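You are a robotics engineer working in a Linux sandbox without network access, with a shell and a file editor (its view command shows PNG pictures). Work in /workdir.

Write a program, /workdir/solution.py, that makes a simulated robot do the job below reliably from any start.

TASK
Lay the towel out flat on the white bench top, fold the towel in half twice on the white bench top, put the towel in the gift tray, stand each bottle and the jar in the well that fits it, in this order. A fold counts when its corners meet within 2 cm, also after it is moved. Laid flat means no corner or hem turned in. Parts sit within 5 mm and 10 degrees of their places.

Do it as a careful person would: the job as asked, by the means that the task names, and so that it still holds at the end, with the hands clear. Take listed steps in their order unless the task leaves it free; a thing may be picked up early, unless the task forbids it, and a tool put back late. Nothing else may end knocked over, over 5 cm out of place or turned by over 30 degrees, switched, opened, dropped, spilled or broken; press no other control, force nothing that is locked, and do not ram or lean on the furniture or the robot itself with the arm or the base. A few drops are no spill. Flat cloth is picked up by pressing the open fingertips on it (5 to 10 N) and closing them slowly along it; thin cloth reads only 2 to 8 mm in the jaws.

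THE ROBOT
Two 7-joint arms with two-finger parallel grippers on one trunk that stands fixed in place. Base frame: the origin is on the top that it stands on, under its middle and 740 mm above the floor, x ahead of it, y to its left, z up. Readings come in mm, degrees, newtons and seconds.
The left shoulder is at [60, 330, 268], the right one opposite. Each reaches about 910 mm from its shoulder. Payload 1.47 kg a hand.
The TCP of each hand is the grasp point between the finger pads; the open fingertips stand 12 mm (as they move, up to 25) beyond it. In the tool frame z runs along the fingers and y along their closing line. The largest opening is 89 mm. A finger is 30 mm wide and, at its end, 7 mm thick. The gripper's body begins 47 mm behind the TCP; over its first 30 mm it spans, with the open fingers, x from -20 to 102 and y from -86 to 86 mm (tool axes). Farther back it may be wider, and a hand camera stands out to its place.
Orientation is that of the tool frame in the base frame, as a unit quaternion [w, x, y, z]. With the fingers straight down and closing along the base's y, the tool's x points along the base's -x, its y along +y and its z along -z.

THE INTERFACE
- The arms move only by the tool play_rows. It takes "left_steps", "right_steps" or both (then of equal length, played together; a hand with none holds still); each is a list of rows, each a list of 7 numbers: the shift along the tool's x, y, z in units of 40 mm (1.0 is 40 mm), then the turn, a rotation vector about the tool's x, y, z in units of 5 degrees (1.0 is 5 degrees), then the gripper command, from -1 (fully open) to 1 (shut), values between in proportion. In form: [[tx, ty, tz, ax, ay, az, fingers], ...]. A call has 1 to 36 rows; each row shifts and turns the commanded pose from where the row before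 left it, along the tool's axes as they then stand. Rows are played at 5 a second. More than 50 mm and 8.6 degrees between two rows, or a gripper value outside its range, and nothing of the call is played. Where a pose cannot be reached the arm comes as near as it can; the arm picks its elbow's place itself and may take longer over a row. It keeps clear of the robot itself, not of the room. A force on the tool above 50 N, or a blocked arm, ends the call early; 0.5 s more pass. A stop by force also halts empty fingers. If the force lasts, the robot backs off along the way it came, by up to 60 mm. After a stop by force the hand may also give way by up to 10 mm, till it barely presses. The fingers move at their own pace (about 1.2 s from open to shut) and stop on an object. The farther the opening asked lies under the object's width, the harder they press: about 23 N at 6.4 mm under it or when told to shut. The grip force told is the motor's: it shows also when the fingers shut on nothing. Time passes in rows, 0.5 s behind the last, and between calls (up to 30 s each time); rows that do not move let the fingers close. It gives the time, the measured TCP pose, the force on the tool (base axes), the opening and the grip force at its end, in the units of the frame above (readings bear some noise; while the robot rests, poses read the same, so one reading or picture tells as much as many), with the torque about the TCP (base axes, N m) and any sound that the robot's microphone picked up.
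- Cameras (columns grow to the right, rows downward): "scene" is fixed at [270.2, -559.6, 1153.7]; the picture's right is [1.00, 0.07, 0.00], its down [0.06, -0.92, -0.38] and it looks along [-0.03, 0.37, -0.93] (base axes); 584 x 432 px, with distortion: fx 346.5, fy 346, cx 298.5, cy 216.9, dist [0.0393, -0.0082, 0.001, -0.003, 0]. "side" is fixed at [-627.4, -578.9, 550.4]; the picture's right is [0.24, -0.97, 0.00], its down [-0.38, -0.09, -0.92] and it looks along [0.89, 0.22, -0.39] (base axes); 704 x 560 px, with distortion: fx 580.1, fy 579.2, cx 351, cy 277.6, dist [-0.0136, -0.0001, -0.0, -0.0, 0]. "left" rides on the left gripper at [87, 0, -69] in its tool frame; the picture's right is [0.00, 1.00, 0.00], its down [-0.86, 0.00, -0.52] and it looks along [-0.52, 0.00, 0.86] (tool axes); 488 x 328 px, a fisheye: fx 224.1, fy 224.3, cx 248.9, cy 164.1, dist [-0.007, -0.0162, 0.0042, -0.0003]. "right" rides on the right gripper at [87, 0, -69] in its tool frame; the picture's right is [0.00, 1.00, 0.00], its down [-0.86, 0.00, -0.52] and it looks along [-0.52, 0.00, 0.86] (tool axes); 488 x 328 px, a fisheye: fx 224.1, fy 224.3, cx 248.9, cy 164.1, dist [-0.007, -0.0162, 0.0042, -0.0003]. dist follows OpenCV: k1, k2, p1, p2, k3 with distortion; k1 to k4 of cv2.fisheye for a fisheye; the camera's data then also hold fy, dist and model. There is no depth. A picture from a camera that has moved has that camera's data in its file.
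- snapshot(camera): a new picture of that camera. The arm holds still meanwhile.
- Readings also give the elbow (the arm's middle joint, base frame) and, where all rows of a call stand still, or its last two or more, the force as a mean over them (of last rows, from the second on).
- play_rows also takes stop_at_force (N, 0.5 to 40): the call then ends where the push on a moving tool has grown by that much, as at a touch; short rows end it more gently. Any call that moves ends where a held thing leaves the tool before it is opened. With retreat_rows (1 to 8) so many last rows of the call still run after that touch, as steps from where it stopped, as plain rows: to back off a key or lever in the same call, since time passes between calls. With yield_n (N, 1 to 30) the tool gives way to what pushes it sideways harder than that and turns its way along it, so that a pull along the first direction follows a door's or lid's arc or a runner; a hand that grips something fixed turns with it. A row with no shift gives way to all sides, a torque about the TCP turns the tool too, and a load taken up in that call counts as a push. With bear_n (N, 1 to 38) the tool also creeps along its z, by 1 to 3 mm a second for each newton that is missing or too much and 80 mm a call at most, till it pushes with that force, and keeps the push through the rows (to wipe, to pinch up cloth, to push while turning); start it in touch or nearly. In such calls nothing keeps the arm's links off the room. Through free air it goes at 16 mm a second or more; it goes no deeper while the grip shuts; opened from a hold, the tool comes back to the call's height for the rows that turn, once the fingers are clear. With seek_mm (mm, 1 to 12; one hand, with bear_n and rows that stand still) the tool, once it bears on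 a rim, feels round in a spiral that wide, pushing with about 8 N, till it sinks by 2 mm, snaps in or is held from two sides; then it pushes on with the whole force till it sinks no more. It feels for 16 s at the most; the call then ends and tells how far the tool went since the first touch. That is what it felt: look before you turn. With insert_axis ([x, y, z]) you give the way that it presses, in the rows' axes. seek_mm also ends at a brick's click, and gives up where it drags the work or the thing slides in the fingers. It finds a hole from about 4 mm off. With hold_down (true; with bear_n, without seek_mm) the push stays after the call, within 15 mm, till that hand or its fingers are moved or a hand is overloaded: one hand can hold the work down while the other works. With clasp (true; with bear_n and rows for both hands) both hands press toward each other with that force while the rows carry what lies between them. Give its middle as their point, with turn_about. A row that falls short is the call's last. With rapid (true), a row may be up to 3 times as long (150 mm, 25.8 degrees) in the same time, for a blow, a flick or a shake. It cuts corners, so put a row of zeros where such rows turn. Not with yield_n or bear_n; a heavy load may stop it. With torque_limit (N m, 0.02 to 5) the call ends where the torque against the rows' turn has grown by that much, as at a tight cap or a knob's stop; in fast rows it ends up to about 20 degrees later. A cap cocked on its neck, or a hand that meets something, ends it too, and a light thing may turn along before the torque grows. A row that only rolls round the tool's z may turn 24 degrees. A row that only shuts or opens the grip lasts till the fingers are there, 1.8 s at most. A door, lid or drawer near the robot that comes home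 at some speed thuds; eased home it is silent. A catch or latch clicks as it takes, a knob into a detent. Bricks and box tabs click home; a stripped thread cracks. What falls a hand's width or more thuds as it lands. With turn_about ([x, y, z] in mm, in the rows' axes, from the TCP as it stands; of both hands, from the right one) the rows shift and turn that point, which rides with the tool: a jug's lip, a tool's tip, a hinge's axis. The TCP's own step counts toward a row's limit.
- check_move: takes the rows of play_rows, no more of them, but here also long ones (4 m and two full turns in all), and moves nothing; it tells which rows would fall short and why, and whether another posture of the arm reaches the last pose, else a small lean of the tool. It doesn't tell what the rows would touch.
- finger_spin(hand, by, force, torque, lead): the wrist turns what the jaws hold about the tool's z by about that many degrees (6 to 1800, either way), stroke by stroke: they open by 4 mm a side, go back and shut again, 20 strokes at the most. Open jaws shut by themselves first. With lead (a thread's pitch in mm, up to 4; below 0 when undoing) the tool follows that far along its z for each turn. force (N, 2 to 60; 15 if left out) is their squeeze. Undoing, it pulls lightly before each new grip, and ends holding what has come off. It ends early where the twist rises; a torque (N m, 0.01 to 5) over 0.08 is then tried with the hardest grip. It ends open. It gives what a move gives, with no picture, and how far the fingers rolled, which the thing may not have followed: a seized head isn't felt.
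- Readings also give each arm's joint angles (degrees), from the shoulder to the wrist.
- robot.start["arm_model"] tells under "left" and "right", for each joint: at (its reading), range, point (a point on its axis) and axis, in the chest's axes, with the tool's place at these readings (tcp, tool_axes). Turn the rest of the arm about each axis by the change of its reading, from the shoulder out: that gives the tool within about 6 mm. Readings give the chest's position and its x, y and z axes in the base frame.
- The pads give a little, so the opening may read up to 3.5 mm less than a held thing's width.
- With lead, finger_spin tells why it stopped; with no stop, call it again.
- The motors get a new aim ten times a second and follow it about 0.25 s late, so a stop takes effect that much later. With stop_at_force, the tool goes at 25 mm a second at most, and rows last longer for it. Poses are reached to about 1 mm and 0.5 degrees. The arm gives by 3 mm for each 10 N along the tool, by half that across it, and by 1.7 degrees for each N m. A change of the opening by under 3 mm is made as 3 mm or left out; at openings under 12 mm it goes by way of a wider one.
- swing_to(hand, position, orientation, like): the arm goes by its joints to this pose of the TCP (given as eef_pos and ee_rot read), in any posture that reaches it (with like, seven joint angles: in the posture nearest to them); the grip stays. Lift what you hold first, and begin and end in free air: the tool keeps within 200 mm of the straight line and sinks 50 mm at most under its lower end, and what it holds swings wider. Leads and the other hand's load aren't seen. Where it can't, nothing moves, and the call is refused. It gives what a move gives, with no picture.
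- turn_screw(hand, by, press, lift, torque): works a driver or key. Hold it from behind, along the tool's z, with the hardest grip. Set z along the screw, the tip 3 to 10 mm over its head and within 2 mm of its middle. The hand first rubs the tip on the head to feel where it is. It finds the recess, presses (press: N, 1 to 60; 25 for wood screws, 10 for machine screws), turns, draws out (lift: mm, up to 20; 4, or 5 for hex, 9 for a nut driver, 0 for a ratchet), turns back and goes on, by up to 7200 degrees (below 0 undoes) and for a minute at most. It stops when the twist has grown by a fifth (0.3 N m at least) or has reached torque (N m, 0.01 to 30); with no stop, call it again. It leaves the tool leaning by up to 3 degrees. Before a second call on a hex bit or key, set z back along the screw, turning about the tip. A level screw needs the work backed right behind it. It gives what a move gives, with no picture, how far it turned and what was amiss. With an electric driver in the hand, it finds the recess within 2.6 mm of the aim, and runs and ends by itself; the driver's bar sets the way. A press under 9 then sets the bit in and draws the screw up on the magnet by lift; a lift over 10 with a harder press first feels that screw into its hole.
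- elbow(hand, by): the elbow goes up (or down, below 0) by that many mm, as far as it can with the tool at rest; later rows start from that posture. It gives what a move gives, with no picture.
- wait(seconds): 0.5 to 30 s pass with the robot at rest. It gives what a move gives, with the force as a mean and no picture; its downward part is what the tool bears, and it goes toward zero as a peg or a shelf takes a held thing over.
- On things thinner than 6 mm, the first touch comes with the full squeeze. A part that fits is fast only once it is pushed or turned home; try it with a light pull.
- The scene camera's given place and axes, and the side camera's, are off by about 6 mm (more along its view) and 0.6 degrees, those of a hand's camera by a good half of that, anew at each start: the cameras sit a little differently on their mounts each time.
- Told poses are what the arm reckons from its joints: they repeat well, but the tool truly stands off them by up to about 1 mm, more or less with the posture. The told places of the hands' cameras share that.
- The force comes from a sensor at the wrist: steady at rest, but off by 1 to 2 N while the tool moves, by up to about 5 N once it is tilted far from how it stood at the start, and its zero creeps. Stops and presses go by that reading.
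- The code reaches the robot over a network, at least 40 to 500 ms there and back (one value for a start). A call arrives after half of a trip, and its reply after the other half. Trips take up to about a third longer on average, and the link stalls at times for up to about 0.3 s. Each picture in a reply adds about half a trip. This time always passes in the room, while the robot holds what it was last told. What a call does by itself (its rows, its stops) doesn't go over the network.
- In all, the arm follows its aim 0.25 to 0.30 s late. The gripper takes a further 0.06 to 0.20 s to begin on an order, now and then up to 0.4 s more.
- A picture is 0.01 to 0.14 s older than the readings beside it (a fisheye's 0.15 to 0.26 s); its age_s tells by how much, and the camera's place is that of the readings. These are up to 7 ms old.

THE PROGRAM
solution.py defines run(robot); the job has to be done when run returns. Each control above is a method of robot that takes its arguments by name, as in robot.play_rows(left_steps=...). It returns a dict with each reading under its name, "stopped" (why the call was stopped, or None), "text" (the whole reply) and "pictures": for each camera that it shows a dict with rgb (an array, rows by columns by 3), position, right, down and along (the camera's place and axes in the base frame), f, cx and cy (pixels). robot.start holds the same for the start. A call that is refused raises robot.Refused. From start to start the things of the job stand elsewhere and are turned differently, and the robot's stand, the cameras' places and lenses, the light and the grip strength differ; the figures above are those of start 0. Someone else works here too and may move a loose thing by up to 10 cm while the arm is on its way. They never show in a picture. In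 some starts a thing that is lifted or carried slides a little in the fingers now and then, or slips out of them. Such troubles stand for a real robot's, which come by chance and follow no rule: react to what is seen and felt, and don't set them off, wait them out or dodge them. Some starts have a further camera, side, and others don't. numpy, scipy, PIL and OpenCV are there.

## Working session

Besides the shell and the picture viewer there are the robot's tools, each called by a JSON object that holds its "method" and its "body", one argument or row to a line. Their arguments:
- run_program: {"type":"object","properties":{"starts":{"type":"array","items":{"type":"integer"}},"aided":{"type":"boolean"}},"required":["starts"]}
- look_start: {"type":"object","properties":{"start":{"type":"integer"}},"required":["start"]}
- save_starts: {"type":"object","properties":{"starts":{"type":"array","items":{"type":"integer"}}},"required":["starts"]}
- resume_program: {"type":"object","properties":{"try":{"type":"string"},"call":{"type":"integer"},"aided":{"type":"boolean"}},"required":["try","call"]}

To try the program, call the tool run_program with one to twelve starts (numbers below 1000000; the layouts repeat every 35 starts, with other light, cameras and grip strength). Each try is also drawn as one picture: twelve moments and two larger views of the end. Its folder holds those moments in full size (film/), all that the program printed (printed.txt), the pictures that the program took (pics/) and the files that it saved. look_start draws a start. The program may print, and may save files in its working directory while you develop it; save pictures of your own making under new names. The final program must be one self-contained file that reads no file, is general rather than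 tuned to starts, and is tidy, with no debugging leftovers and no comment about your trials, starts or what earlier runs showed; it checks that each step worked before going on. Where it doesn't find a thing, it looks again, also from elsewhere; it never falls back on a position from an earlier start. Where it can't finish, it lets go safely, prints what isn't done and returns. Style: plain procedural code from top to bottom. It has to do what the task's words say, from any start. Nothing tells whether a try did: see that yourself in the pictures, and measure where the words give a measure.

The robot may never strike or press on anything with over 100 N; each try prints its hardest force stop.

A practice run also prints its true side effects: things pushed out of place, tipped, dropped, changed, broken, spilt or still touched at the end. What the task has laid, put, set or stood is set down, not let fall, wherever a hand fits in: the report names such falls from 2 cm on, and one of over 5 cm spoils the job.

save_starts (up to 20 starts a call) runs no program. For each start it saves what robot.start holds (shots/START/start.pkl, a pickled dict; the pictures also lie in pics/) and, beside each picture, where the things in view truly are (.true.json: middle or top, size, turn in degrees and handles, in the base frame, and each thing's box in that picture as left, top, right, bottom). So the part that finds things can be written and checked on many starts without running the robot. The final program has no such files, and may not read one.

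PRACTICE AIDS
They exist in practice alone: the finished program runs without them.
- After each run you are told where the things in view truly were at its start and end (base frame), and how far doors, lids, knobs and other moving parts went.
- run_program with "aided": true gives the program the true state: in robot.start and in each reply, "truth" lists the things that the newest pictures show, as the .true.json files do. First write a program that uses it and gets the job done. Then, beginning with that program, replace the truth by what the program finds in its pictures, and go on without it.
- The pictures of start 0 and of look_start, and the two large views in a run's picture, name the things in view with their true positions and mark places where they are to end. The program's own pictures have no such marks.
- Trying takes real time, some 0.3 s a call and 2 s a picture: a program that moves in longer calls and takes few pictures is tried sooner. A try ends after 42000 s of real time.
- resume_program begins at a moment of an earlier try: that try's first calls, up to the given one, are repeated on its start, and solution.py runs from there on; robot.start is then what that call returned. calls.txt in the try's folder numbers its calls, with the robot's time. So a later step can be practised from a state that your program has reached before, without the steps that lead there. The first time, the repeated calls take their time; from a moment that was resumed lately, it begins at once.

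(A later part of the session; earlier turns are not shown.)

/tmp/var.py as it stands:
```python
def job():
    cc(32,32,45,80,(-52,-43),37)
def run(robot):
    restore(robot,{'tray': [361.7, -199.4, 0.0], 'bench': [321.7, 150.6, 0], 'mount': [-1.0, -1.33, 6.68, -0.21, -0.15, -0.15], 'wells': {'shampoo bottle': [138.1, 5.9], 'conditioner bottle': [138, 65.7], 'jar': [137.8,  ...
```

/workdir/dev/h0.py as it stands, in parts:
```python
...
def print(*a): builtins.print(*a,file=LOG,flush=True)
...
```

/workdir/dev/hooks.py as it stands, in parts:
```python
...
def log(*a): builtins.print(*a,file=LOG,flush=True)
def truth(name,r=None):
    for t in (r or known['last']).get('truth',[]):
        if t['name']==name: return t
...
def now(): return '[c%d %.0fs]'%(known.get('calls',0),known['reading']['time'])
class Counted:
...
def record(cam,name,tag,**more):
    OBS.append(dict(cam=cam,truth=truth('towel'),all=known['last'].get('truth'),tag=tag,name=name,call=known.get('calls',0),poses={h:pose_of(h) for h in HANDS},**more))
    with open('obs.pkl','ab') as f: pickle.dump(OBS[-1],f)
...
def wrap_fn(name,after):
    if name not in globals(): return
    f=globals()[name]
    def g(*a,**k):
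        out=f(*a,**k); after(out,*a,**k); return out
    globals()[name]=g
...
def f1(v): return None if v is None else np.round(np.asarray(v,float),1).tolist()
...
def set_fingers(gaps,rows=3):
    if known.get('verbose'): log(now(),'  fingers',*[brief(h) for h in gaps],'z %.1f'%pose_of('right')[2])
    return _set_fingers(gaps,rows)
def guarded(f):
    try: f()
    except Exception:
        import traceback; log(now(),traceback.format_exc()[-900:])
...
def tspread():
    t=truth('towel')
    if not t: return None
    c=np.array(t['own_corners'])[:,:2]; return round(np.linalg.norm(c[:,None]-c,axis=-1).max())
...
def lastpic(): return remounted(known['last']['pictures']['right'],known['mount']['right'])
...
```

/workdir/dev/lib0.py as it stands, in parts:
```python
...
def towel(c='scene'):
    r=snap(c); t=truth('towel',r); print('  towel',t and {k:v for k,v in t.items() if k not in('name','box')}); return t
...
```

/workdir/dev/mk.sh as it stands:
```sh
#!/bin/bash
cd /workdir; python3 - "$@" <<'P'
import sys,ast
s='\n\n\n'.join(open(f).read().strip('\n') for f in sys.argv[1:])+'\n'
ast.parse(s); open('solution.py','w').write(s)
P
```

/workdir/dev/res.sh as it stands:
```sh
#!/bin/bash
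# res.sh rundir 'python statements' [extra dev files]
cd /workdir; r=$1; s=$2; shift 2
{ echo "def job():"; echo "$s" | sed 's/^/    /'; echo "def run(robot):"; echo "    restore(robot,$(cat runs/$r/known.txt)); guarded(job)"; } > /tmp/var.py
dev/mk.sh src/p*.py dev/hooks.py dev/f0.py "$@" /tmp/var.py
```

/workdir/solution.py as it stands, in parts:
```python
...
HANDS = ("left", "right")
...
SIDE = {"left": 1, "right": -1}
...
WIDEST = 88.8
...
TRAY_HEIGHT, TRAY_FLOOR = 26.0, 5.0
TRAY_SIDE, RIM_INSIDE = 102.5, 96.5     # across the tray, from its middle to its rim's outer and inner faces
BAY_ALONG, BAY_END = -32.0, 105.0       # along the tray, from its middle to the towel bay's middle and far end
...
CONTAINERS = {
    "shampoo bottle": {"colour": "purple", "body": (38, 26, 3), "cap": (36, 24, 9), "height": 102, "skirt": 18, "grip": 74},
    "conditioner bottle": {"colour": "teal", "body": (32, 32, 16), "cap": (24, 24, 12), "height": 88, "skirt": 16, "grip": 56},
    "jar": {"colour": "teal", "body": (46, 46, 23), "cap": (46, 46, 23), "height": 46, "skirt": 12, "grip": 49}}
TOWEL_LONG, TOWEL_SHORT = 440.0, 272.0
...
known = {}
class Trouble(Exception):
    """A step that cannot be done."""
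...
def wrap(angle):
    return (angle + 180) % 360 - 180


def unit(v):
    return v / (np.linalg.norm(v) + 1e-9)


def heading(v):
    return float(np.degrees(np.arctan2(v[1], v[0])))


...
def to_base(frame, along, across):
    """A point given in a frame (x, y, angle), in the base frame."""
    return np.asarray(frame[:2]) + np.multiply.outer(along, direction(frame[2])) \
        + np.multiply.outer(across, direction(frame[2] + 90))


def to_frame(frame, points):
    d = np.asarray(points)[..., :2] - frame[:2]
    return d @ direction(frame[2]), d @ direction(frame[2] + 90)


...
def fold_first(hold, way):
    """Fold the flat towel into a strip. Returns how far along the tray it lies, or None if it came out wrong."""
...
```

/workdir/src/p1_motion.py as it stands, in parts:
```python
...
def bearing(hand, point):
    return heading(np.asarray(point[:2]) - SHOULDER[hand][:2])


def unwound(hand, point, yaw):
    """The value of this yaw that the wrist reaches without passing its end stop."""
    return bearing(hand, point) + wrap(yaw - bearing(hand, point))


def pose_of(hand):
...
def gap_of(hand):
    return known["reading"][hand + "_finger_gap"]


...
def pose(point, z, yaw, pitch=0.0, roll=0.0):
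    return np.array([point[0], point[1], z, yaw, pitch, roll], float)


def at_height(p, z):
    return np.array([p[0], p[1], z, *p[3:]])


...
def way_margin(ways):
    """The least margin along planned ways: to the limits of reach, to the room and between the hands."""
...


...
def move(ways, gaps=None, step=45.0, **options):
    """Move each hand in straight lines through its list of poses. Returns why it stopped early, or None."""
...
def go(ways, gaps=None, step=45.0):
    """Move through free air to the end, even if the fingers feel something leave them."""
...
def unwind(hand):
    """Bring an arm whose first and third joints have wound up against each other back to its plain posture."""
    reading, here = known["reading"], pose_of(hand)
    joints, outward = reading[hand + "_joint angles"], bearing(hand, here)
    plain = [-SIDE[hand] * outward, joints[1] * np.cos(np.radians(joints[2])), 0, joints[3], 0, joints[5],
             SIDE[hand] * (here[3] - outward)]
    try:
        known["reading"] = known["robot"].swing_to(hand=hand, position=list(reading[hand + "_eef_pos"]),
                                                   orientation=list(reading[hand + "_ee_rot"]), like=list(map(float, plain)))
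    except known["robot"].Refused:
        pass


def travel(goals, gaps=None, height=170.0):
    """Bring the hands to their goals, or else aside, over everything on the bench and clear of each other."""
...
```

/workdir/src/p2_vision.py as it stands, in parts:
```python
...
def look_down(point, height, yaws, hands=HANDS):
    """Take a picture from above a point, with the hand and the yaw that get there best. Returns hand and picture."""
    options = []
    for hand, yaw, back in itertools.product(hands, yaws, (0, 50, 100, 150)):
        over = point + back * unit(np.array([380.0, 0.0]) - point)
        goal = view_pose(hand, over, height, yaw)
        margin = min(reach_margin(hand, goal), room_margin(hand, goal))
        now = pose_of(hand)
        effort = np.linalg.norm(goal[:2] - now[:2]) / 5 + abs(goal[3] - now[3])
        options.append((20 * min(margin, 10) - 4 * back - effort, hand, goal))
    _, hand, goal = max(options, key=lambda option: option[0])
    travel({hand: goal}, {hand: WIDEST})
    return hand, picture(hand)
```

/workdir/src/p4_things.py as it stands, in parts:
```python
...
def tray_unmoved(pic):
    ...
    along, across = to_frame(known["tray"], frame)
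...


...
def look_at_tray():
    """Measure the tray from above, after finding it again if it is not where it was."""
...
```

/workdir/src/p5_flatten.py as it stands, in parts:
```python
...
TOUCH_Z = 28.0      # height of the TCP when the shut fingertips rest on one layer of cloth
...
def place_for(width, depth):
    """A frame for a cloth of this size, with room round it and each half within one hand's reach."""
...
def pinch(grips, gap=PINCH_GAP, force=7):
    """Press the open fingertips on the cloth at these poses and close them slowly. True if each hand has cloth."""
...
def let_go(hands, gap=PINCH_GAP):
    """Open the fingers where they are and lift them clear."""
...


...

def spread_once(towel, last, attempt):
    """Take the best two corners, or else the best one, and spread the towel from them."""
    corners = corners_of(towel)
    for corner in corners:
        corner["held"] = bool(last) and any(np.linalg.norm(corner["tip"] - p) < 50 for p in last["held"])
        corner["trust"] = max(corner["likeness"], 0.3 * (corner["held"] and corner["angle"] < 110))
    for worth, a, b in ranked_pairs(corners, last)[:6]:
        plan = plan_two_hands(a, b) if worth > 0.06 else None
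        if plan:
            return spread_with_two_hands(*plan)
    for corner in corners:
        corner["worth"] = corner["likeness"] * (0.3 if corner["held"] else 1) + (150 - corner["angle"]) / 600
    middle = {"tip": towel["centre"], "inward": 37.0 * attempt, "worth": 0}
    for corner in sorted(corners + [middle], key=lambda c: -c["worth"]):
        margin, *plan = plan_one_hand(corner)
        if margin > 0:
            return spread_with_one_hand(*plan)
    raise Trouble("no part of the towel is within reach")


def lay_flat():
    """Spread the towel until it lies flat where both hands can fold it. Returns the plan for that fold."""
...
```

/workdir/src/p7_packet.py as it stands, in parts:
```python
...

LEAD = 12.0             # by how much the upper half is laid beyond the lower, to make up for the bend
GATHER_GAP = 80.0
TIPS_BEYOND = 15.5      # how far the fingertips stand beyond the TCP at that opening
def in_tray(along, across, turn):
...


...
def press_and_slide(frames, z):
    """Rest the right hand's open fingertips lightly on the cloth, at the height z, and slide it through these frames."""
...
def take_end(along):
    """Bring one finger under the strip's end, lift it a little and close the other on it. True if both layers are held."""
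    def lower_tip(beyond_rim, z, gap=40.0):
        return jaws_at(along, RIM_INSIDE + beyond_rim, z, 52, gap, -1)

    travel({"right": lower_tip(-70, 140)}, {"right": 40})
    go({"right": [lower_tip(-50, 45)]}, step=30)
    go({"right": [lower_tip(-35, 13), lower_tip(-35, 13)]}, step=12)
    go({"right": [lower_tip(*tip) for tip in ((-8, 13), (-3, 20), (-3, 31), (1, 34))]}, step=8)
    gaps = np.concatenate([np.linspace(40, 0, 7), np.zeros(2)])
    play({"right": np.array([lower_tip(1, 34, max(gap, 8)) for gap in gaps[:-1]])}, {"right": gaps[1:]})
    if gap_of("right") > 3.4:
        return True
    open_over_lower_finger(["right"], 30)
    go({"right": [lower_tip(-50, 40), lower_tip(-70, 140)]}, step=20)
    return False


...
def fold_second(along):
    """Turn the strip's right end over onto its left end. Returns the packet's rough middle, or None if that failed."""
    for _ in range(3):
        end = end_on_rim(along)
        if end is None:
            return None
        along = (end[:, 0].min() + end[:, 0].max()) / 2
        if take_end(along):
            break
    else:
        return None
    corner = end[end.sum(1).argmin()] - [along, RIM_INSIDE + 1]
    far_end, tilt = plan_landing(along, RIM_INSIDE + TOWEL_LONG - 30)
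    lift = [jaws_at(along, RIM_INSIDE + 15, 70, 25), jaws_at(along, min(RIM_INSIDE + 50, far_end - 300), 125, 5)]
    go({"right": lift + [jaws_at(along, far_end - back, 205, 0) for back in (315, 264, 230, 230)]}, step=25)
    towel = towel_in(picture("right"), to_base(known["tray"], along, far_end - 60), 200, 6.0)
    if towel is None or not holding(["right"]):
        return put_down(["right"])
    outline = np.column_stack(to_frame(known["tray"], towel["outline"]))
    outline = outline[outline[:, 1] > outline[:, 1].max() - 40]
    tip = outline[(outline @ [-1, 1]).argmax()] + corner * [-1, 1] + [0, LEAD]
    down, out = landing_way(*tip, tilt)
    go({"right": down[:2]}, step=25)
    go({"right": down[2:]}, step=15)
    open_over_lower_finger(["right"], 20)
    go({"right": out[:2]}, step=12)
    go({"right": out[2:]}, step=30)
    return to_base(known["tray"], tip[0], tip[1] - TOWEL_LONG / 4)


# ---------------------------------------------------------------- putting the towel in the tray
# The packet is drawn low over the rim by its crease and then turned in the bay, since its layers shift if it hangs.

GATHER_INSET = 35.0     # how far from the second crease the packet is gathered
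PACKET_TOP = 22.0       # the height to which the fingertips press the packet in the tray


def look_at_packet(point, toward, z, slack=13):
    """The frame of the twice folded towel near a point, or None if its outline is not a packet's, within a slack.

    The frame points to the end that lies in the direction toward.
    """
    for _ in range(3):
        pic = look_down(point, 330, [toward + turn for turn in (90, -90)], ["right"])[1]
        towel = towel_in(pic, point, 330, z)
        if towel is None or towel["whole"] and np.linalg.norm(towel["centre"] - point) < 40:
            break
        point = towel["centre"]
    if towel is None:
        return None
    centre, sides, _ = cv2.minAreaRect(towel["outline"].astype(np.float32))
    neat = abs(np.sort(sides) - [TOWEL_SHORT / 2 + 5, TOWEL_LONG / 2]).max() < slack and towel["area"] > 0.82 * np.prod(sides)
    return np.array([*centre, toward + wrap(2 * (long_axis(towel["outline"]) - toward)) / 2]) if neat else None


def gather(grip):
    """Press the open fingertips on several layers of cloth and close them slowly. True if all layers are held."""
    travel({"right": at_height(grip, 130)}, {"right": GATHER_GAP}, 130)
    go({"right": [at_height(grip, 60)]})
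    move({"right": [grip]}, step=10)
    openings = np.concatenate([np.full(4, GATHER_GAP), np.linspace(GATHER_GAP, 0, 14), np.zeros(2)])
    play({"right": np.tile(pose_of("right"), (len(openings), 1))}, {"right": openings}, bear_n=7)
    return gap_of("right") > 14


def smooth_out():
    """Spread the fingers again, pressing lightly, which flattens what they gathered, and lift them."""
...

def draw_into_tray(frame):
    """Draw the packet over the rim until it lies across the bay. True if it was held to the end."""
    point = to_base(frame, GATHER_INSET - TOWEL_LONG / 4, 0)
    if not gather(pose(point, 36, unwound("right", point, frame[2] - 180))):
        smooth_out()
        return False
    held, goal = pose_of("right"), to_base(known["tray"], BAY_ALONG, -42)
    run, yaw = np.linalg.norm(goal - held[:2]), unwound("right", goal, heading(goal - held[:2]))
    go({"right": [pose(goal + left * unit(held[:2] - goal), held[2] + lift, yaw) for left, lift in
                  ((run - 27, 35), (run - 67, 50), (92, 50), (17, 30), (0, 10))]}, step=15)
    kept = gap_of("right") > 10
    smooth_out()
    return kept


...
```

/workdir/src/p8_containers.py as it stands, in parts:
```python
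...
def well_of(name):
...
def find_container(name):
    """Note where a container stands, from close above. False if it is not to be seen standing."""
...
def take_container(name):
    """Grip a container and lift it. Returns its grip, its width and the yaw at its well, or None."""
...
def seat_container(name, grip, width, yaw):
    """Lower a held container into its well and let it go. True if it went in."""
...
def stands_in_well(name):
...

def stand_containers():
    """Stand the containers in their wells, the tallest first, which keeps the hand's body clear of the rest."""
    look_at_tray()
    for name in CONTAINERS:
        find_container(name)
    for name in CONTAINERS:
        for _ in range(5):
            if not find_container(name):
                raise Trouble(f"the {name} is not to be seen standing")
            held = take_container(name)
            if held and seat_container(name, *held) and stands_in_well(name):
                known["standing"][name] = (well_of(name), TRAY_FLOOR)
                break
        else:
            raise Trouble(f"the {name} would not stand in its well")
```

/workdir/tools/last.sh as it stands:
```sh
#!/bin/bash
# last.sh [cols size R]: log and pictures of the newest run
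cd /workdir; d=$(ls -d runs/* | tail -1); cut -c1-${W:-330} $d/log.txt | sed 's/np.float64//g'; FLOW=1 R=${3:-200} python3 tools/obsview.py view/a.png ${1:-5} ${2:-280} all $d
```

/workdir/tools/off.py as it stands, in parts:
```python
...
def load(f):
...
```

View /workdir/view/a.png

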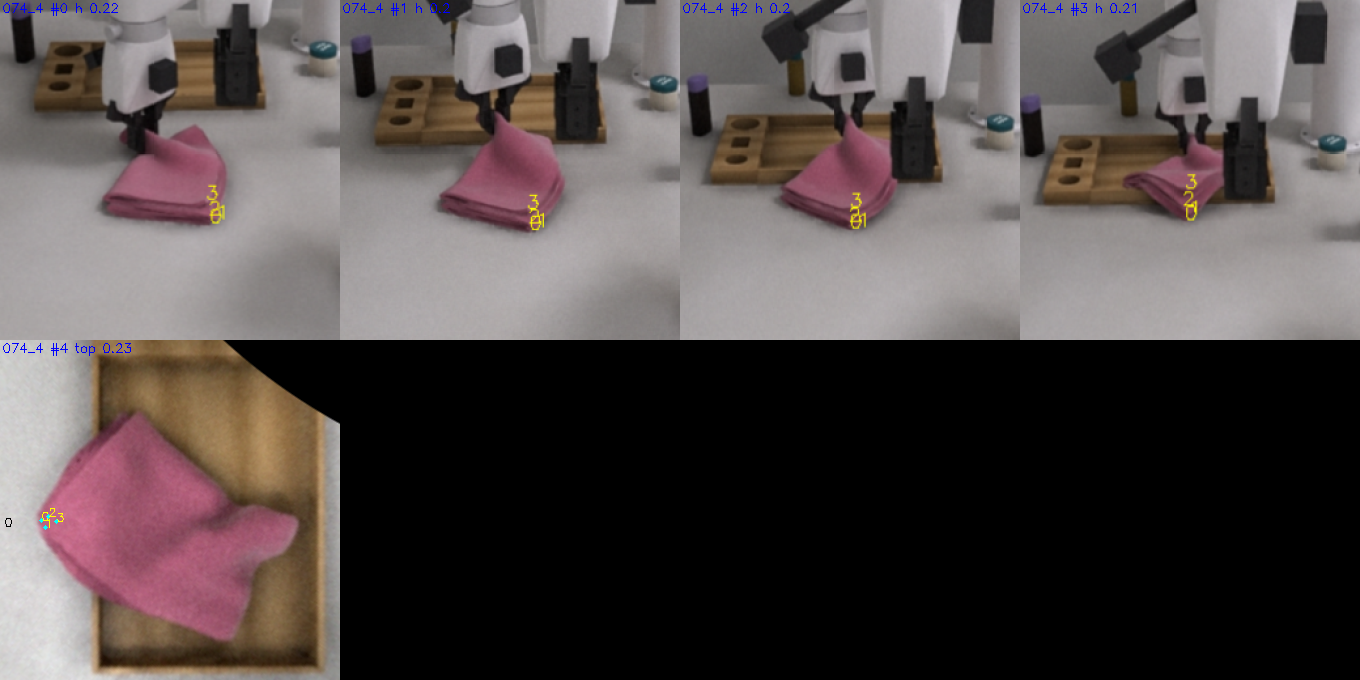

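```bash
cd /workdir; sed -i 's/towel\["area"\] > 0.82 \* np.prod(sides)/towel["area"] > 0.7 * np.prod(sides)/' src/p7_packet.py; dev/res.sh 060_start4 'cc(44,44,45,80,(-48,-30),35)' dev/e40.py
```

```text
(no output)
```

{"method": "resume_program", "body": {
  "try": "060_start4",
  "call": 109,
  "aided": true
}}

```text
start 4: the program ran to its end; ended at 297 s after 23 calls; force stops 0; side effects: none; picture: runs/075_start4/film.png
truly, at the start (base frame, mm): towel middle [363.0, 371.0, 19.0], its own corners [[389.0, 316.0, 3.0], [444.0, 416.0, 3.0], [225.0, 452.0, 3.0], [351.0, 237.0, 4.0]], 33% lying open; white bench top top [320.0, 150.0, 0.0], turned -90.0 degrees; tray top [328.0, -200.0, 5.0], turned -90.0 degrees; round conditioner bottle middle [426.0, -450.0, 44.0], turned 12.0 degrees; small shampoo bottle middle [576.0, -286.0, 51.0], turned 63.0 degrees; small mask jar middle [82.0, -226.0, 23.0], turned -134.0 degrees; gift tray middle [360.0, -200.0, 13.0], turned -90.0 degrees
truly, at the end (base frame, mm): towel middle [326.0, -200.0, 18.0], its own corners [[428.0, -126.0, 8.0], [418.0, -125.0, 14.0], [422.0, -139.0, 19.0], [410.0, -146.0, 33.0]], 25% lying open; white bench top top [320.0, 150.0, 0.0], turned -90.0 degrees; tray top [328.0, -200.0, 5.0], turned -90.0 degrees; round conditioner bottle middle [426.0, -450.0, 44.0], turned 12.0 degrees; small shampoo bottle middle [576.0, -286.0, 51.0], turned 63.0 degrees; small mask jar middle [82.0, -226.0, 23.0], turned -134.0 degrees; gift tray middle [360.0, -200.0, 13.0], turned -90.0 degrees
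```

```bash
cd /workdir; tools/last.sh 4 340 160
```

```text
[c4 266s] gather True r [353, 38, 38, -45] gap 16.0/16N F[0, -1, 7] [[-85, 406, 3], [-94, 400, 4], [-85, 406, 14], [-80, 395, 30]] 15
[c5 266s] #0 h ([[277, 207, 3], [268, 201, 4], [277, 207, 14], [282, 196, 30]], 0.22, 37.0)
   [-20.3, 170.1] r [341, -29, 85, -59] gap 13.1/22N F[0, 0, 0] [[-62, 340, 3], [-71, 336, 4], [-60, 340, 14], [-58, 329, 29]] 15
[c7 268s] #1 h ([[300, 141, 3], [291, 137, 4], [302, 141, 14], [304, 130, 29]], 0.2, 85.0)
   [-35.1, 61.2] r [327, -138, 88, -75] gap 13.1/22N F[0, 0, -1] [[-34, 239, 3], [-45, 237, 4], [-33, 238, 14], [-34, 226, 29]] 16
[c9 271s] #2 h ([[328, 40, 3], [317, 39, 4], [329, 39, 14], [328, 27, 29]], 0.2, 87.0)
   [-46.9, -29.2] r [315, -229, 49, -81] gap 12.7/22N F[0, 1, 4] [[-29, 153, 3], [-39, 146, 13], [-28, 147, 30], [-31, 138, 50]] 15
[c11 273s] #3 h ([[333, -46, 3], [323, -53, 13], [334, -53, 29], [331, -62, 52]], 0.21, 52.0)
 END [[-34, 148, 3], [-43, 140, 16], [-32, 143, 34], [-35, 132, 54]] 16
[c15 283s] packet True [-43.0, 37.7] [144.1, 201.3] fill 0.86 53.1 true [-46.7, 32.4] 16
[c19 292s]  slide [12.0, -37.7, -56.1] [[66, 73, 8], [56, 74, 14], [60, 60, 19], [48, 53, 33]] 27
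[c21 294s] packet True [-33.8, 1.0] [150.7, 210.5] fill 0.85 2.1 true [-35.7, -0.6] 27
```

View /workdir/view/a.png

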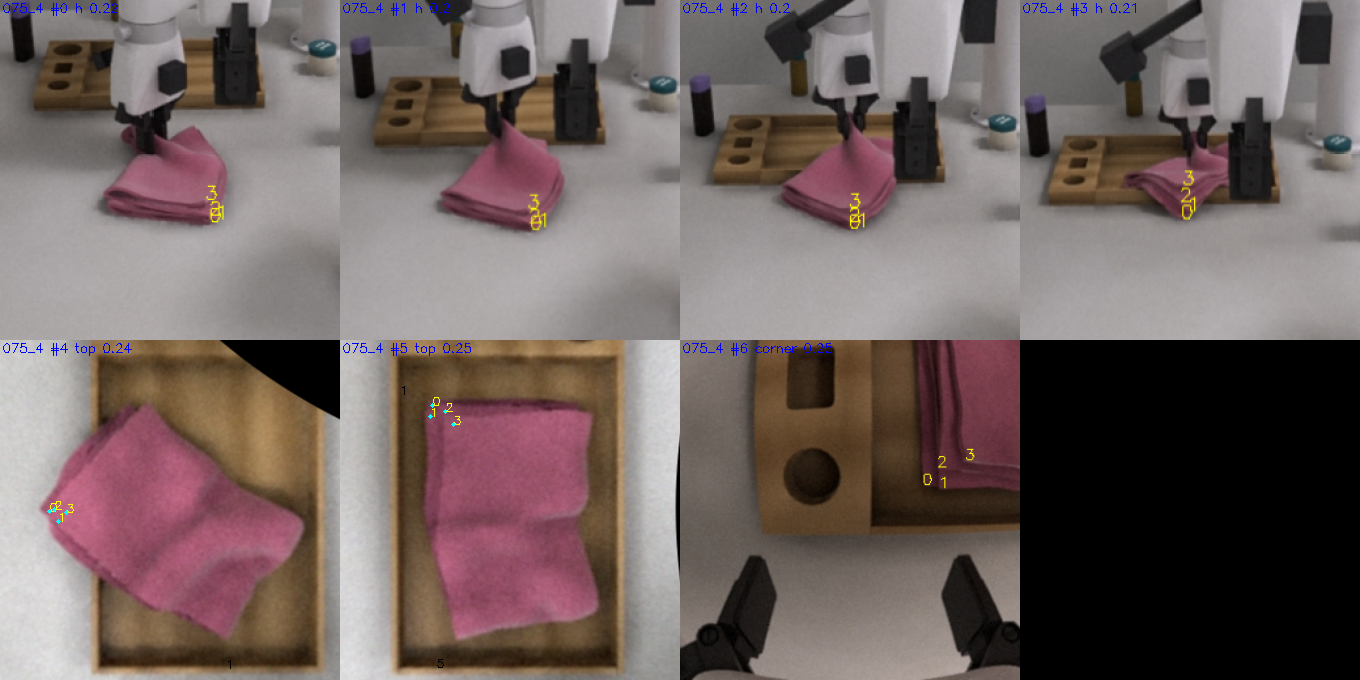

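```bash
cd /workdir
for r in 040 041 042; do echo $r; tail -12 runs/${r}_start27/log.txt | cut -c1-220; done
python3 - <<'E'
import glob,json,numpy as np
for k in range(35):
    d=json.load(open(glob.glob(f'shots/{k}/pics/*scene.true.json')[0])); d=d if isinstance(d,list) else d.get('truth',d.get('things'))
    T={t['name']:t for t in d}; tr=T['gift tray']; a=np.radians(tr['yaw']+90); u=np.array([np.cos(a),np.sin(a)]); v=np.array([-u[1],u[0]])
    f=lambda n: None if n not in T else [int((np.array(T[n]['centre'][:2])-tr['centre'][:2])@w) for w in (u,v)]
    print(k,tr['centre'][:2],[f(n) for n in ('small shampoo bottle','round conditioner bottle','small mask jar')],f('towel'))
E
```

```text
040
[c9 199s] 10.5 [[264, -527, 17], [267, -524, 8]]
[c10 199s] #2 h ([[266, -105, 6], [261, -107, 13], [264, -527, 17], [267, -524, 8]], 0.51, 37.0)
[c11 201s] 14.0 [[264, -527, 18], [267, -522, 8]]
[c12 201s] #3 h ([[266, -103, 6], [261, -104, 13], [264, -527, 18], [267, -522, 8]], 0.51, 37.0)
[c13 202s] 17.5 [[263, -523, 32], [266, -524, 20]]
[c14 202s] #4 h ([[266, -98, 6], [261, -100, 13], [263, -523, 32], [266, -524, 20]], 0.51, 37.0)
[c15 204s] 21.0 [[263, -520, 32], [266, -521, 22]]
[c16 204s] #5 h ([[266, -94, 6], [261, -96, 13], [263, -520, 32], [266, -521, 22]], 0.51, 38.0)
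[c17 205s] 24.5 [[264, -512, 41], [267, -516, 33]]
[c18 205s] #6 h ([[266, -91, 6], [261, -93, 13], [264, -512, 40], [267, -516, 33]], 0.5, 47.0)
[c19 207s] 28.0 [[265, -508, 41], [268, -512, 35]]
[c20 207s] #7 h ([[266, -87, 6], [261, -89, 13], [265, -508, 41], [268, -512, 34]], 0.5, 47.0)
041
[c4 211s] #0 h ([[265, -94, 6], [260, -96, 12], [263, -517, 37], [267, -521, 27]], 0.51, 43.0)
r [332, -509, 65, 0] gap 40.1/0N F[-1, -1, 0] [[265, -94, 6], [260, -96, 12], [264, -513, 43], [267, -518, 37]]
[c6 213s] #1 h ([[265, -94, 6], [260, -96, 12], [264, -513, 43], [267, -518, 36]], 0.5, 53.0)
[c7 215s] r [333, -520, 53, 0] gap 4.8/25N F[-1, -1, 0] [[265, -94, 6], [260, -96, 12], [266, -516, 41], [268, -518, 33]]
[c8 215s] #2 h ([[265, -94, 6], [260, -96, 12], [266, -516, 41], [268, -518, 33]], 0.5, 52.0)
[c9 218s] up [[265, -94, 6], [260, -96, 12], [266, -465, 133], [272, -477, 127]]
[c10 218s] #3 h ([[265, -94, 6], [260, -96, 12], [265, -462, 135], [272, -477, 127]], 0.44, 141.0)
042
[c2 221s] up [[265, -94, 6], [260, -96, 12], [266, -465, 133], [273, -477, 127]]
[c3 226s] over [[265, -94, 6], [260, -96, 12], [266, -186, 126], [266, -225, 137]]
[c4 226s] #0 h ([[265, -94, 6], [260, -96, 12], [266, -187, 126], [265, -224, 137]], 0.29, 140.0)
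[c5 229s] down [[265, -92, 6], [260, -94, 12], [260, -98, 26], [264, -103, 33]] r [329, -93, 44, 0] gap 4.8/24N F[1, 0, 0]
[c6 229s] #1 h ([[265, -92, 6], [260, -94, 12], [260, -98, 26], [264, -103, 33]], 0.26, 39.0)
[[265, -92, 6], [260, -94, 12], [261, -98, 25], [263, -103, 32]]
[c8 232s] #2 h ([[265, -92, 6], [260, -94, 12], [261, -98, 25], [263, -103, 32]], 0.26, 41.0)
[c9 234s] [[265, -92, 5], [260, -94, 11], [261, -96, 19], [263, -101, 27]] [5, 5, 9, 2, 6, 8]
[c10 234s] #3 h ([[265, -92, 5], [260, -94, 11], [261, -96, 19], [263, -101, 27]], 0.26, 35.0)Traceback (most recent call last):
  File "<stdin>", line 4, in <module>
KeyError: 'gift tray'
```

```bash
cd /workdir; python3 - <<'E'
s=open('src/p7_packet.py').read()
s=s.replace("LEAD = 12.0             # by how much the upper half is laid beyond the lower, to make up for the bend\n",
"LEAD = (-6.0, 12.0)     # how far the upper half is laid beyond the lower, as the bend and the tray's rim draw it back\n")
s=s.replace("+ [0, LEAD]","+ LEAD")
a=s.index('# ---------------------------------------------------------------- putting the towel'); b=s.index('def look_at_packet')
s=s[:a]+'''# ---------------------------------------------------------------- putting the towel in the tray
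# The layers of a packet shift if it hangs. So it is drawn low over the rim by its closed corner, with all its free
# edges trailing, and is then turned in the bay. A packet's frame points to its hems; its open side is on the left.

GATHER_INSET = 44.0     # how far from both creases the packet is gathered
PACKET_TOP = 22.0       # the height to which the fingertips press the packet in the tray


'''+s[b:]
a=s.index('def draw_into_tray')
s=s[:a]+'''def draw_into_tray(packet):
    """Draw the packet over the rim until it lies aslant in the bay. True if it was held to the end."""
    point = to_base(packet, GATHER_INSET - TOWEL_LONG / 4, GATHER_INSET - TOWEL_SHORT / 4 - 2)
    if not gather(pose(point, 36, unwound("right", point, packet[2] - 135))):
        smooth_out()
        return False
    held, goal = pose_of("right"), to_base(known["tray"], -48, -30)
    run, turn = np.linalg.norm(goal - held[:2]), unwound("right", goal, heading(goal - held[:2]) + 20) - held[3]
    steps = (run - 27, 35, 0.15), (run - 67, 50, 0.4), (92, 50, 0.85), (17, 30, 1), (0, 10, 1)
    go({"right": [pose(goal + left * unit(held[:2] - goal), held[2] + lift, held[3] + part * turn)
                  for left, lift, part in steps]}, step=15)
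    kept = gap_of("right") > 8
    smooth_out()
    return kept


def turn_in_tray():
    """Turn the packet until its hems face the wells and slide it to the bay's middle. Returns its frame, or None."""
    packet = look_at_packet(in_tray(BAY_ALONG, 35, 0)[:2], known["tray"][2] + 55, PACKET_TOP + 8, 30)
    if packet is None:
        return None
    if not tray_unmoved(packet_picture()):
        look_at_tray()
    goal = in_tray(BAY_ALONG, 0, 0)
    press_and_slide([packet - [0, 0, 90], goal - [0, 0, 93]], PACKET_TOP)
    for _ in range(4):
        packet = look_at_packet(goal[:2], goal[2], PACKET_TOP, 18)
        if packet is None or np.linalg.norm(packet[:2] - goal[:2]) < 2.5 and abs(packet[2] - goal[2]) < 4:
            break
        press_and_slide([packet, goal], PACKET_TOP)
    return packet


def stagger(packet, z):
    """How far the top layer's corner lies inside the corner of the packet's outline."""
    corner = to_base(packet, TOWEL_LONG / 4 + 40, TOWEL_SHORT / 4 + 40)
    look_down(corner, 210, [packet[2] + turn for turn in (135, -45)], ["right"])
    return 0.0


def pack_towel():
    """Lay the towel flat, fold it twice and put it in the tray. True if every step came out right."""
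    along = fold_first(*lay_flat())
    point = None if along is None else fold_second(along)
    for _ in range(3):
        packet = None if point is None else look_at_packet(point, known["tray"][2] + 90, 15.0)
        if packet is None or stagger(packet, 24.0) > 20:
            return False
        if draw_into_tray(packet):
            packet = turn_in_tray()
            return packet is not None and stagger(packet, 29.0) < 20
    return False
'''
s=s.replace('''    if not tray_unmoved(packet_picture()):
        look_at_tray()
''','')
s=s.replace('''    if towel is None:
        return None
    centre, sides''','''    if towel is None:
        return None
    if to_frame(known["tray"], point)[1] < TRAY_SIDE and not tray_unmoved(pic):
        look_at_tray()
    centre, sides''')
s=s.replace('return gap_of("right") > 14','return gap_of("right") > 11')
open('src/p7_packet.py','w').write(s)

s=open('src/p2_vision.py').read()
s=s.replace('''    travel({hand: goal}, {hand: WIDEST})
    return hand''','''    travel({hand: goal}, {hand: WIDEST})
    for arm in HANDS:
        unwind(arm)
    return hand''')
open('src/p2_vision.py','w').write(s)
s=open('src/p1_motion.py').read()
s=s.replace('''    plain = [-SIDE''','''    if abs(joints[2]) < 45 or here[2] < 220:
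        return
    plain = [-SIDE''')
s=s.replace('back to its plain posture."""','back to its plain posture, if it is up high."""').replace('"""Bring an arm whose first and third joints have wound up against each other back to its plain posture, if it is up high."""','"""Bring a raised arm whose first and third joints have wound up against each other back to its plain posture."""')
open('src/p1_motion.py','w').write(s)

s=open('src/p5_flatten.py').read()
s=s.replace('''def spread_once(''','''def fetch(towel, attempt):
    """Lift a towel whose corners cannot be taken, as in the tray, by any part and heap it on the free bench."""
    outline, goal = towel["outline"], place_for(TOWEL_LONG, TOWEL_SHORT)
    inside = towel["centre"] + np.concatenate([part * (outline[::40] - towel["centre"]) for part in (0.3, 0.6, 0.85)])
    options = []
    for hand, point in itertools.product(HANDS, inside):
        along, across = to_frame(known["tray"], point)
        off_rim = max(abs(along - BAY_ALONG) - (BAY_END - BAY_ALONG), abs(across) - RIM_INSIDE)
        grip = pose(point, TOUCH_Z + 15, bearing(hand, point) + wrap(37 * attempt) / 3)
        heap = to_base(goal, -40, 100 * SIDE[hand])
        way = [at_height(grip, 420), pose(heap, 420, grip[3]), pose(heap, 90, grip[3])]
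        margin = min(way_margin({hand: [grip, *way]}), abs(off_rim) - 40 - 60 * (along > BAY_END and abs(across) < TRAY_SIDE))
        options.append((min(margin, 20) - np.linalg.norm(point - towel["centre"]) / 20, margin, hand, grip, way))
    _, margin, hand, grip, way = max(options, key=lambda option: option[0])
    if margin < -15:
        raise Trouble("no part of the towel is within reach")
    if pinch({hand: grip}, 56):
        go({hand: way}, step=35)
    let_go([hand])


def spread_once(''')
s=s.replace('''    raise Trouble("no part of the towel is within reach")


def lay_flat''','''    return fetch(towel, attempt)


def lay_flat''')
open('src/p5_flatten.py','w').write(s)

open('src/p9_run.py','w').write('''# ---------------------------------------------------------------- the job

def withdraw():
    """Set down whatever the hands still hold, and park them."""
    for hand in HANDS:
        if gap_of(hand) > known["gap"][hand] + 1.2:
            move({hand: [at_height(pose_of(hand), TOUCH_Z + 8)]}, step=10, stop_at_force=4)
            set_fingers({hand: min(gap_of(hand) + 30, WIDEST)}, 4)
        move({hand: [at_height(pose_of(hand), max(pose_of(hand)[2], 170))]}, step=25)
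    travel({})


def see_through(step, tries):
    """Repeat a step until it has worked, clearing the hands after any trouble. Returns what went wrong last, or None."""
    for _ in range(tries):
        try:
            if step():
                return None
            problem = "it did not come out right"
        except (Trouble, known["robot"].Refused) as trouble:
            problem = str(trouble)
            clear_hands()
    return problem


def clear_hands():
    try:
        withdraw()
    except (Trouble, known["robot"].Refused) as trouble:
        print("The hands could not be parked:", trouble)


def run(robot):
    known.clear()
    known.update(robot=robot, reading=robot.start, gap=dict.fromkeys(HANDS, WIDEST), places={}, mount={}, standing={})
    steps = [("finding the tray", survey, 2), ("folding the towel into the tray", pack_towel, 6),
             ("standing the bottles and the jar in their wells", stand_containers, 3)]
    for k, (name, step, tries) in enumerate(steps):
        problem = see_through(step, tries)
        if problem:
            print(f"Not done: {'; '.join(later[0] for later in steps[k:])} ({problem}).")
            break
    clear_hands()
''')
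s=open('src/p4_things.py').read()
s=s.rstrip('\n')+'\n    return True\n'
open('src/p4_things.py','w').write(s)
s=open('src/p8_containers.py').read()
a=s.index('def stand_containers')
s=s[:a]+'''def stand_containers():
    """Stand the containers in their wells, the tallest first, which keeps the hand's body clear of the rest."""
    look_at_tray()
    waiting = [name for name in CONTAINERS if known["standing"].get(name, (None, 0.0))[1] < TRAY_FLOOR]
    for name in waiting[::-1]:
        find_container(name)
    for name in waiting:
        for _ in range(5):
            if not find_container(name):
                raise Trouble(f"the {name} is not to be seen standing")
            held = take_container(name)
            if held and seat_container(name, *held) and stands_in_well(name):
                known["standing"][name] = (well_of(name), TRAY_FLOOR)
                break
        else:
            raise Trouble(f"the {name} would not stand in its well")
    return True
'''
open('src/p8_containers.py','w').write(s)
E
cat >> dev/hooks.py <<'E'
def _stag(out,packet,z):
    record(lastpic(),'right','corner',packet=packet,z=z,tray=known['tray']); log(now(),'#%d stagger'%(len(OBS)-1),f1(out),prel(packet))
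def prel(packet):
    t=truth('towel')
    if not t: return None
    c=np.array(t['own_corners']); c=c[np.argsort(c[:,2])]; a,b=to_frame(packet,c); return [[round(a[k]-a[0]),round(b[k]-b[0]),round(c[k,2])] for k in range(4)],tspread()
wrap_fn('stagger',_stag)
wrap_fn('pack_towel',lambda out: log(now(),'PACK',out,tspread()))
wrap_fn('fetch',lambda out,*a: log(now(),'fetch'))
wrap_fn('clear_hands',lambda out: log(now(),'clear_hands'))
_see=see_through
def see_through(step,tries):
    def logged():
        try: return step()
        except Exception:
            import traceback; log(now(),traceback.format_exc()[-700:]); raise
    return _see(logged,min(tries,known.get('tries',TRIES)))
TRIES=2
_run=run
def run(robot):
    robot=Counted(robot); known['last']=robot.start
    keep=known.clear
    guarded(lambda: _run(robot))
E
sed -i "s/    robot=Counted(robot); known\['last'\]=robot.start/    robot=Counted(robot)/; /keep=known.clear/d" dev/hooks.py
dev/mk.sh src/p*.py dev/hooks.py; python3 -m pyflakes solution.py 2>/dev/null | head; cat > /tmp/t9.py <<'E'
import glob,json,numpy as np,pickle
for k in range(35):
    T={}
    for f in glob.glob(f'shots/{k}/pics/*.true.json'):
        d=json.load(open(f)); d=d if isinstance(d,list) else d.get('truth',d.get('things'))
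        T.update({t['name']:t for t in d})
    b=T['white bench top']; a=np.radians(b['yaw']+90); u=np.array([np.cos(a),np.sin(a)]); v=np.array([-u[1],u[0]]); c=np.array(b['top'][:2])+40*u-350*v
    f=lambda n: None if n not in T else [int((np.array(T[n]['centre'][:2])-c)@w) for w in (u,v)]
    print(k,np.int32(c),[f(n) for n in ('small shampoo bottle','round conditioner bottle','small mask jar')],f('towel'))
E
python3 /tmp/t9.py
```

```text
0 [ 360 -400] [[-302, -114], [-138, -176], [-19, -205]] [-52, 643]
1 [ 360 -400] [[-89, -200], [81, -179], [-292, -119]] [-17, 606]
2 [ 310 -550] [[-268, -103], [-79, -155], [-173, -244]] [-31, 542]
3 [ 360 -400] [[-116, -214], [120, -243], [-284, -143]] [2, 627]
4 [ 360 -200] [[216, -86], [66, -250], [-278, -26]] [3, 571]
5 [ 360 -200] [[34, -231], [69, -157], [-87, -196]] [-73, 569]
6 [ 360 -200] [[-50, -154], [195, -205], [-305, 24]] [-66, 635]
7 [ 360 -300] [[-159, -183], [-59, -219], [102, -164]] [-20, 618]
8 [ 360 -200] [[66, -223], [-144, -157], [-30, -187]] [0, 509]
9 [ 607 -382] [[11, -192], [-80, -212], [-269, -137]] [2, 580]
10 [ 360 -200] [[-71, -193], [51, -177], [-159, -212]] [-95, 541]
11 [ 360 -300] [[-194, -188], [-27, -204], [-158, -260]] [-50, 539]
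12 [ 360 -200] [[147, -184], [-27, -228], [59, -196]] [8, 557]
13 [ 360 -150] [[101, -150], [23, -184], [-50, -187]] [-44, 652]
14 [ 360 -400] [[37, -170], [-293, -82], [-127, -216]] [-17, 610]
15 [ 360 -250] [[-84, -244], [137, -180], [-120, -171]] [36, 588]
16 [ 360 -600] [[-94, -214], [113, -196], [-270, -112]] [17, 564]
17 [ 360 -200] [[-24, -247], [-53, -165], [-144, -211]] [-8, 514]
18 [ 360 -600] [[-89, -237], [18, -219], [-179, -182]] [-39, 563]
19 [ 360 -200] [[-72, -154], [39, -203], [-181, -188]] [-87, 613]
20 [ 360 -400] [[-234, -189], [167, -176], [-43, -227]] [4, 565]
21 [ 260 -500] [[-252, -63], [92, -241], [14, -209]] [-81, 554]
22 [ 360 -200] [[100, -236], [-148, -194], [-72, -193]] [1, 625]
23 [ 360 -600] [[199, -155], [-266, -128], [-255, -37]] [-71, 552]
24 [ 360 -300] [[-23, -234], [111, -173], [-211, -193]] [2, 638]
25 [ 360 -150] [[-190, -171], [-128, -147], [7, -187]] [-86, 606]
26 [ 260 -500] [[-25, -216], [98, -155], [-194, -185]] [-72, 587]
27 [ 360 -600] [[57, -217], [-55, -201], [-276, -181]] [-65, 578]
28 [ 360 -600] [[-295, -132], [-38, -175], [-217, -152]] [-40, 519]
29 [ 360 -400] [[-265, -141], [-64, -152], [-172, -165]] [15, 619]
30 [ 360 -300] [[-107, -173], [11, -196], [-229, -164]] [-18, 624]
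31 [ 360 -300] [[81, -150], [-15, -171], [-120, -225]] [44, 598]
32 [ 360 -400] [[-233, -174], [-83, -250], [38, -240]] [-6, 637]
33 [ 360 -300] [[181, -170], [81, -153], [-106, -194]] [-66, 559]
34 [ 537 -311] [[102, -178], [-76, -196], [-295, -74]] [17, 584]
```

{"method": "run_program", "body": {
  "starts": [0],
  "aided": true
}}

```text
start 0: the program ran to its end; ended at 518 s after 190 calls; force stops 0; side effects: none; picture: runs/076_start0/film.png
truly, at the start (base frame, mm): towel middle [308.0, 243.0, 20.0], its own corners [[318.0, 175.0, 3.0], [400.0, 269.0, 3.0], [168.0, 341.0, 4.0], [311.0, 125.0, 27.0]], 32% lying open; white bench top top [320.0, -50.0, 0.0], turned -90.0 degrees; tray top [328.0, -400.0, 5.0], turned -90.0 degrees; round conditioner bottle middle [222.0, -576.0, 44.0], turned -48.0 degrees; small shampoo bottle middle [58.0, -514.0, 51.0], turned -62.0 degrees; small mask jar middle [341.0, -605.0, 23.0], turned -178.0 degrees
truly, at the end (base frame, mm): towel middle [321.0, -109.0, 8.0], its own corners [[262.0, 103.0, 8.0], [262.0, 101.0, 3.0], [270.0, -297.0, 45.0], [265.0, -294.0, 46.0]], 48% lying open; white bench top top [320.0, -50.0, 0.0], turned -90.0 degrees; tray top [328.0, -400.0, 5.0], turned -90.0 degrees; round conditioner bottle middle [222.0, -576.0, 44.0], turned -48.0 degrees; small shampoo bottle middle [58.0, -514.0, 51.0], turned -62.0 degrees; small mask jar middle [341.0, -605.0, 23.0], turned -178.0 degrees; gift tray middle [360.0, -400.0, 13.0], turned -90.0 degrees
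Not done: folding the towel into the tray; standing the bottles and the jar in their wells (it did not come out right).
```

```bash
cd /workdir; W=230 tools/last.sh 6 240 260
```

```text
[c3 6s] tray [353.2, -401.7, -0.2] ([360.0, -400.0, 13.0], -90.0, 0)
[c15 30s] mount [-5.62, 0.72, -0.04, -0.1, -0.15, -0.01] [[499.5, -394.7], [499.5, -334.9], [499.2, -464.4]]
[c17 33s] tray [359.4, -400.6, -0.2] ([360.0, -400.0, 13.0], -90.0, 0)
[c20 37s] #0 look area 0.32 True ([[318, 175, 3], [400, 269, 3], [168, 341, 4], [311, 125, 27]], 0.32, 88.0)
[c25 58s]  pinch True l [275, 351, 55, -29] gap 4.0/23N F[0, 0, 0] r [270, 152, 54, 155] gap 6.8/8N F[0, 0, -1]
[c29 66s]  span 222 l [340, 115, 490, -24] gap 4.0/23N F[0, -1, 0] r [339, -116, 489, 160] gap 6.8/9N F[0, 1, -1]
[c31 76s]  let_go l [611, 110, 35, -24] gap 4.0/23N F[0, 0, 1] r [610, -111, 34, 160] gap 6.8/9N F[-2, 0, 5]
[c35 86s] #1 look area 0.73 True ([[290, -86, 9], [341, 188, 3], [514, 82, 10], [657, -139, 29]], 0.75, 31.0)
[c40 106s]  pinch True l [354, 167, 50, 32] gap 6.5/7N F[0, -2, 0] r [309, -79, 49, 126] gap 2.5/23N F[0, 2, 0]
[c44 112s]  span 241 l [340, 126, 490, 42] gap 6.5/6N F[0, -1, 0] r [340, -125, 490, 137] gap 2.5/23N F[0, 1, -1]
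[c46 120s]  let_go l [610, 122, 33, 43] gap 6.0/6N F[-1, -1, 2] r [609, -118, 35, 136] gap 2.5/23N F[0, 0, 0]
[c50 129s] #2 look area 0.89 True ([[555, -123, 24], [616, 113, 8], [254, 195, 3], [208, -77, 3]], 0.9, 25.0)
   STOP [c54 136s] stopped in row 12 (left hand): the held thing left the tool; the commanded pose is now the measured one
[c56 156s]  pinch True l [266, 177, 50, 35] gap 4.0/5N F[0, -1, 0] r [224, -62, 49, 128] gap 4.0/22N F[0, 0, 0]
[c62 165s]  span 247 l [341, 128, 489, 45] gap 3.5/4N F[0, -2, 0] r [340, -128, 490, 137] gap 4.0/23N F[0, 1, -1]
[c64 173s]  let_go l [610, 123, 34, 45] gap 4.0/5N F[-1, 0, 3] r [609, -123, 32, 137] gap 4.0/23N F[-1, 0, 2]
[c68 182s] #3 look area 0.98 True ([[200, -166, 3], [181, 110, 3], [612, 128, 6], [628, -133, 8]], 0.99, 13.0)
[c68 182s] plan1 ([399.9, -17.2, -86.4], [90.0, 90.0], 0, [38.0, 94.5]) [[-160, 234, 3], [-180, 510, 3], [251, 529, 6], [268, 268, 8]]
[c70 188s] plan1 ([399.9, -17.2, -86.4], [90.0, 90.0], 0, [38.0, 94.5]) [[-160, 234, 3], [-180, 510, 3], [251, 529, 6], [268, 268, 8]]
[c75 212s]  pinch True l [594, -5, 49, 4] gap 4.8/23N F[0, 0, 0] r [207, -29, 50, 3] gap 4.5/23N F[0, 0, 0]
[c81 227s] strip True len 451 w 135..139 [[-96, 75, 28], [-104, 80, 31], [-101, 506, 13], [-99, 503, 6]]
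[c87 239s]  slide [0.0, 3.9, 0.0] [[-97, 86, 40], [-105, 91, 41], [-101, 506, 13], [-99, 503, 6]] 420
[c89 243s] end [-108.8, 94.1] [359.4, -400.6, -0.2] [[-97, 86, 40], [-105, 91, 41], [-101, 506, 13], [-99, 503, 6]]
[c96 258s] take_end False r [323, -380, 171, 0] gap 30.0/0N F[-1, 1, 0] [[-96, 104, 43], [-103, 108, 47], [-101, 506, 13], [-99, 503, 6]]
[c98 260s] end None [359.4, -400.6, -0.2] [[-96, 104, 43], [-103, 108, 47], [-101, 506, 13], [-99, 503, 6]]
[c98 260s] FOLD2 [[-96, 104, 43], [-103, 108, 47], [-101, 506, 13], [-99, 503, 6]] 402
[c98 260s] PACK False 402
[c101 264s] #8 look area 0.49 True ([[264, -296, 43], [257, -292, 47], [260, 106, 13], [262, 103, 6]], 0.47, 47.0)
[c106 279s]  pinch True l [270, 94, 52, -139] gap 4.0/23N F[0, 0, 0]
[c109 293s]  let_go l [422, -229, 33, 0] gap 4.0/23N F[0, 1, 2]
[c113 301s] #9 look area 0.39 True ([[408, 152, 3], [430, 121, 3], [425, -246, 15], [429, -228, 4]], 0.41, 37.0)
[c118 318s]  pinch True l [329, -166, 50, -80] gap 6.5/6N F[1, 0, 0]
[c121 331s]  let_go l [420, -230, 34, 0] gap 6.0/6N F[0, 1, 2]
[c125 338s] #10 look area 0.43 True ([[370, 186, 3], [430, 135, 3], [521, -162, 8], [448, -118, 3]], 0.45, 47.0)
[c130 358s]  pinch True l [381, 176, 50, 34] gap 4.0/23N F[0, 0, 0] r [508, -159, 50, 89] gap 2.8/23N F[0, 0, 0]
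[c134 367s]  span 496 l [340, 252, 490, 10] gap 4.0/23N F[0, -2, 0] r [340, -252, 490, 45] gap 2.5/23N F[0, 2, -1]
[c136 375s]  let_go l [542, 267, 35, 10] gap 4.0/23N F[0, -1, 1] r [542, -226, 33, 45] gap 2.5/22N F[0, 1, 0]
[c141 389s] #11 look area 0.59 True ([[546, 281, 3], [360, 143, 3], [556, -224, 5], [327, -78, 3]], 0.61, 26.0)
[c146 403s]  pinch True l [548, 266, 51, 5] gap 4.0/23N F[-1, -3, 0] r [349, -72, 49, 102] gap 4.8/23N F[2, 3, 0]
[c150 410s]  span 382 l [339, 196, 489, 36] gap 4.0/23N F[0, -3, 0] r [342, -197, 489, 135] gap 4.8/22N F[0, 3, 0]
[c152 418s]  let_go l [274, 192, 33, 36] gap 4.0/23N F[0, -1, 0] r [274, -194, 33, 135] gap 4.5/23N F[0, 2, 0]
[c156 426s] #12 look area 0.98 True ([[248, 212, 3], [512, 214, 14], [523, -218, 6], [254, -214, 3]], 1.0, 14.0)
[c156 426s] plan1 ([389.4, 1.5, 1.3], [90.0, -90.0], 0, [38.0, 94.5]) [[-113, 612, 3], [151, 615, 14], [163, 183, 6], [-106, 186, 3]]
[c158 433s] plan1 ([386.7, -2.2, 1.3], [90.0, -90.0], 0, [38.0, 94.5]) [[-113, 612, 3], [151, 615, 14], [163, 183, 6], [-106, 186, 3]]
[c163 460s]  pinch True l [382, 191, 51, 91] gap 4.8/23N F[0, 0, 0] r [391, -195, 51, -89] gap 6.0/6N F[0, 0, 0]
[c170 479s] strip True len 452 w 137..140 [[-99, 503, 8], [-99, 501, 3], [-93, 74, 26], [-99, 81, 31]]
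[c176 492s]  slide [0.0, 5.3, 0.0] [[-99, 503, 8], [-99, 501, 3], [-93, 90, 45], [-97, 95, 46]] 413
[c178 495s] end [-102.6, 97.9] [359.4, -400.6, -0.2] [[-99, 503, 8], [-99, 501, 3], [-93, 90, 45], [-97, 95, 46]]
[c185 510s] take_end False r [328, -380, 171, 0] gap 30.5/0N F[-1, 2, 0] [[-99, 503, 8], [-99, 501, 3], [-90, 103, 45], [-95, 106, 46]]
[c187 513s] end None [359.4, -400.6, -0.2] [[-99, 503, 8], [-99, 501, 3], [-90, 103, 45], [-95, 106, 46]]
[c187 513s] FOLD2 [[-99, 503, 8], [-99, 501, 3], [-90, 103, 45], [-95, 106, 46]] 400
[c187 513s] PACK False 400
[c190 518s] clear_hands
```

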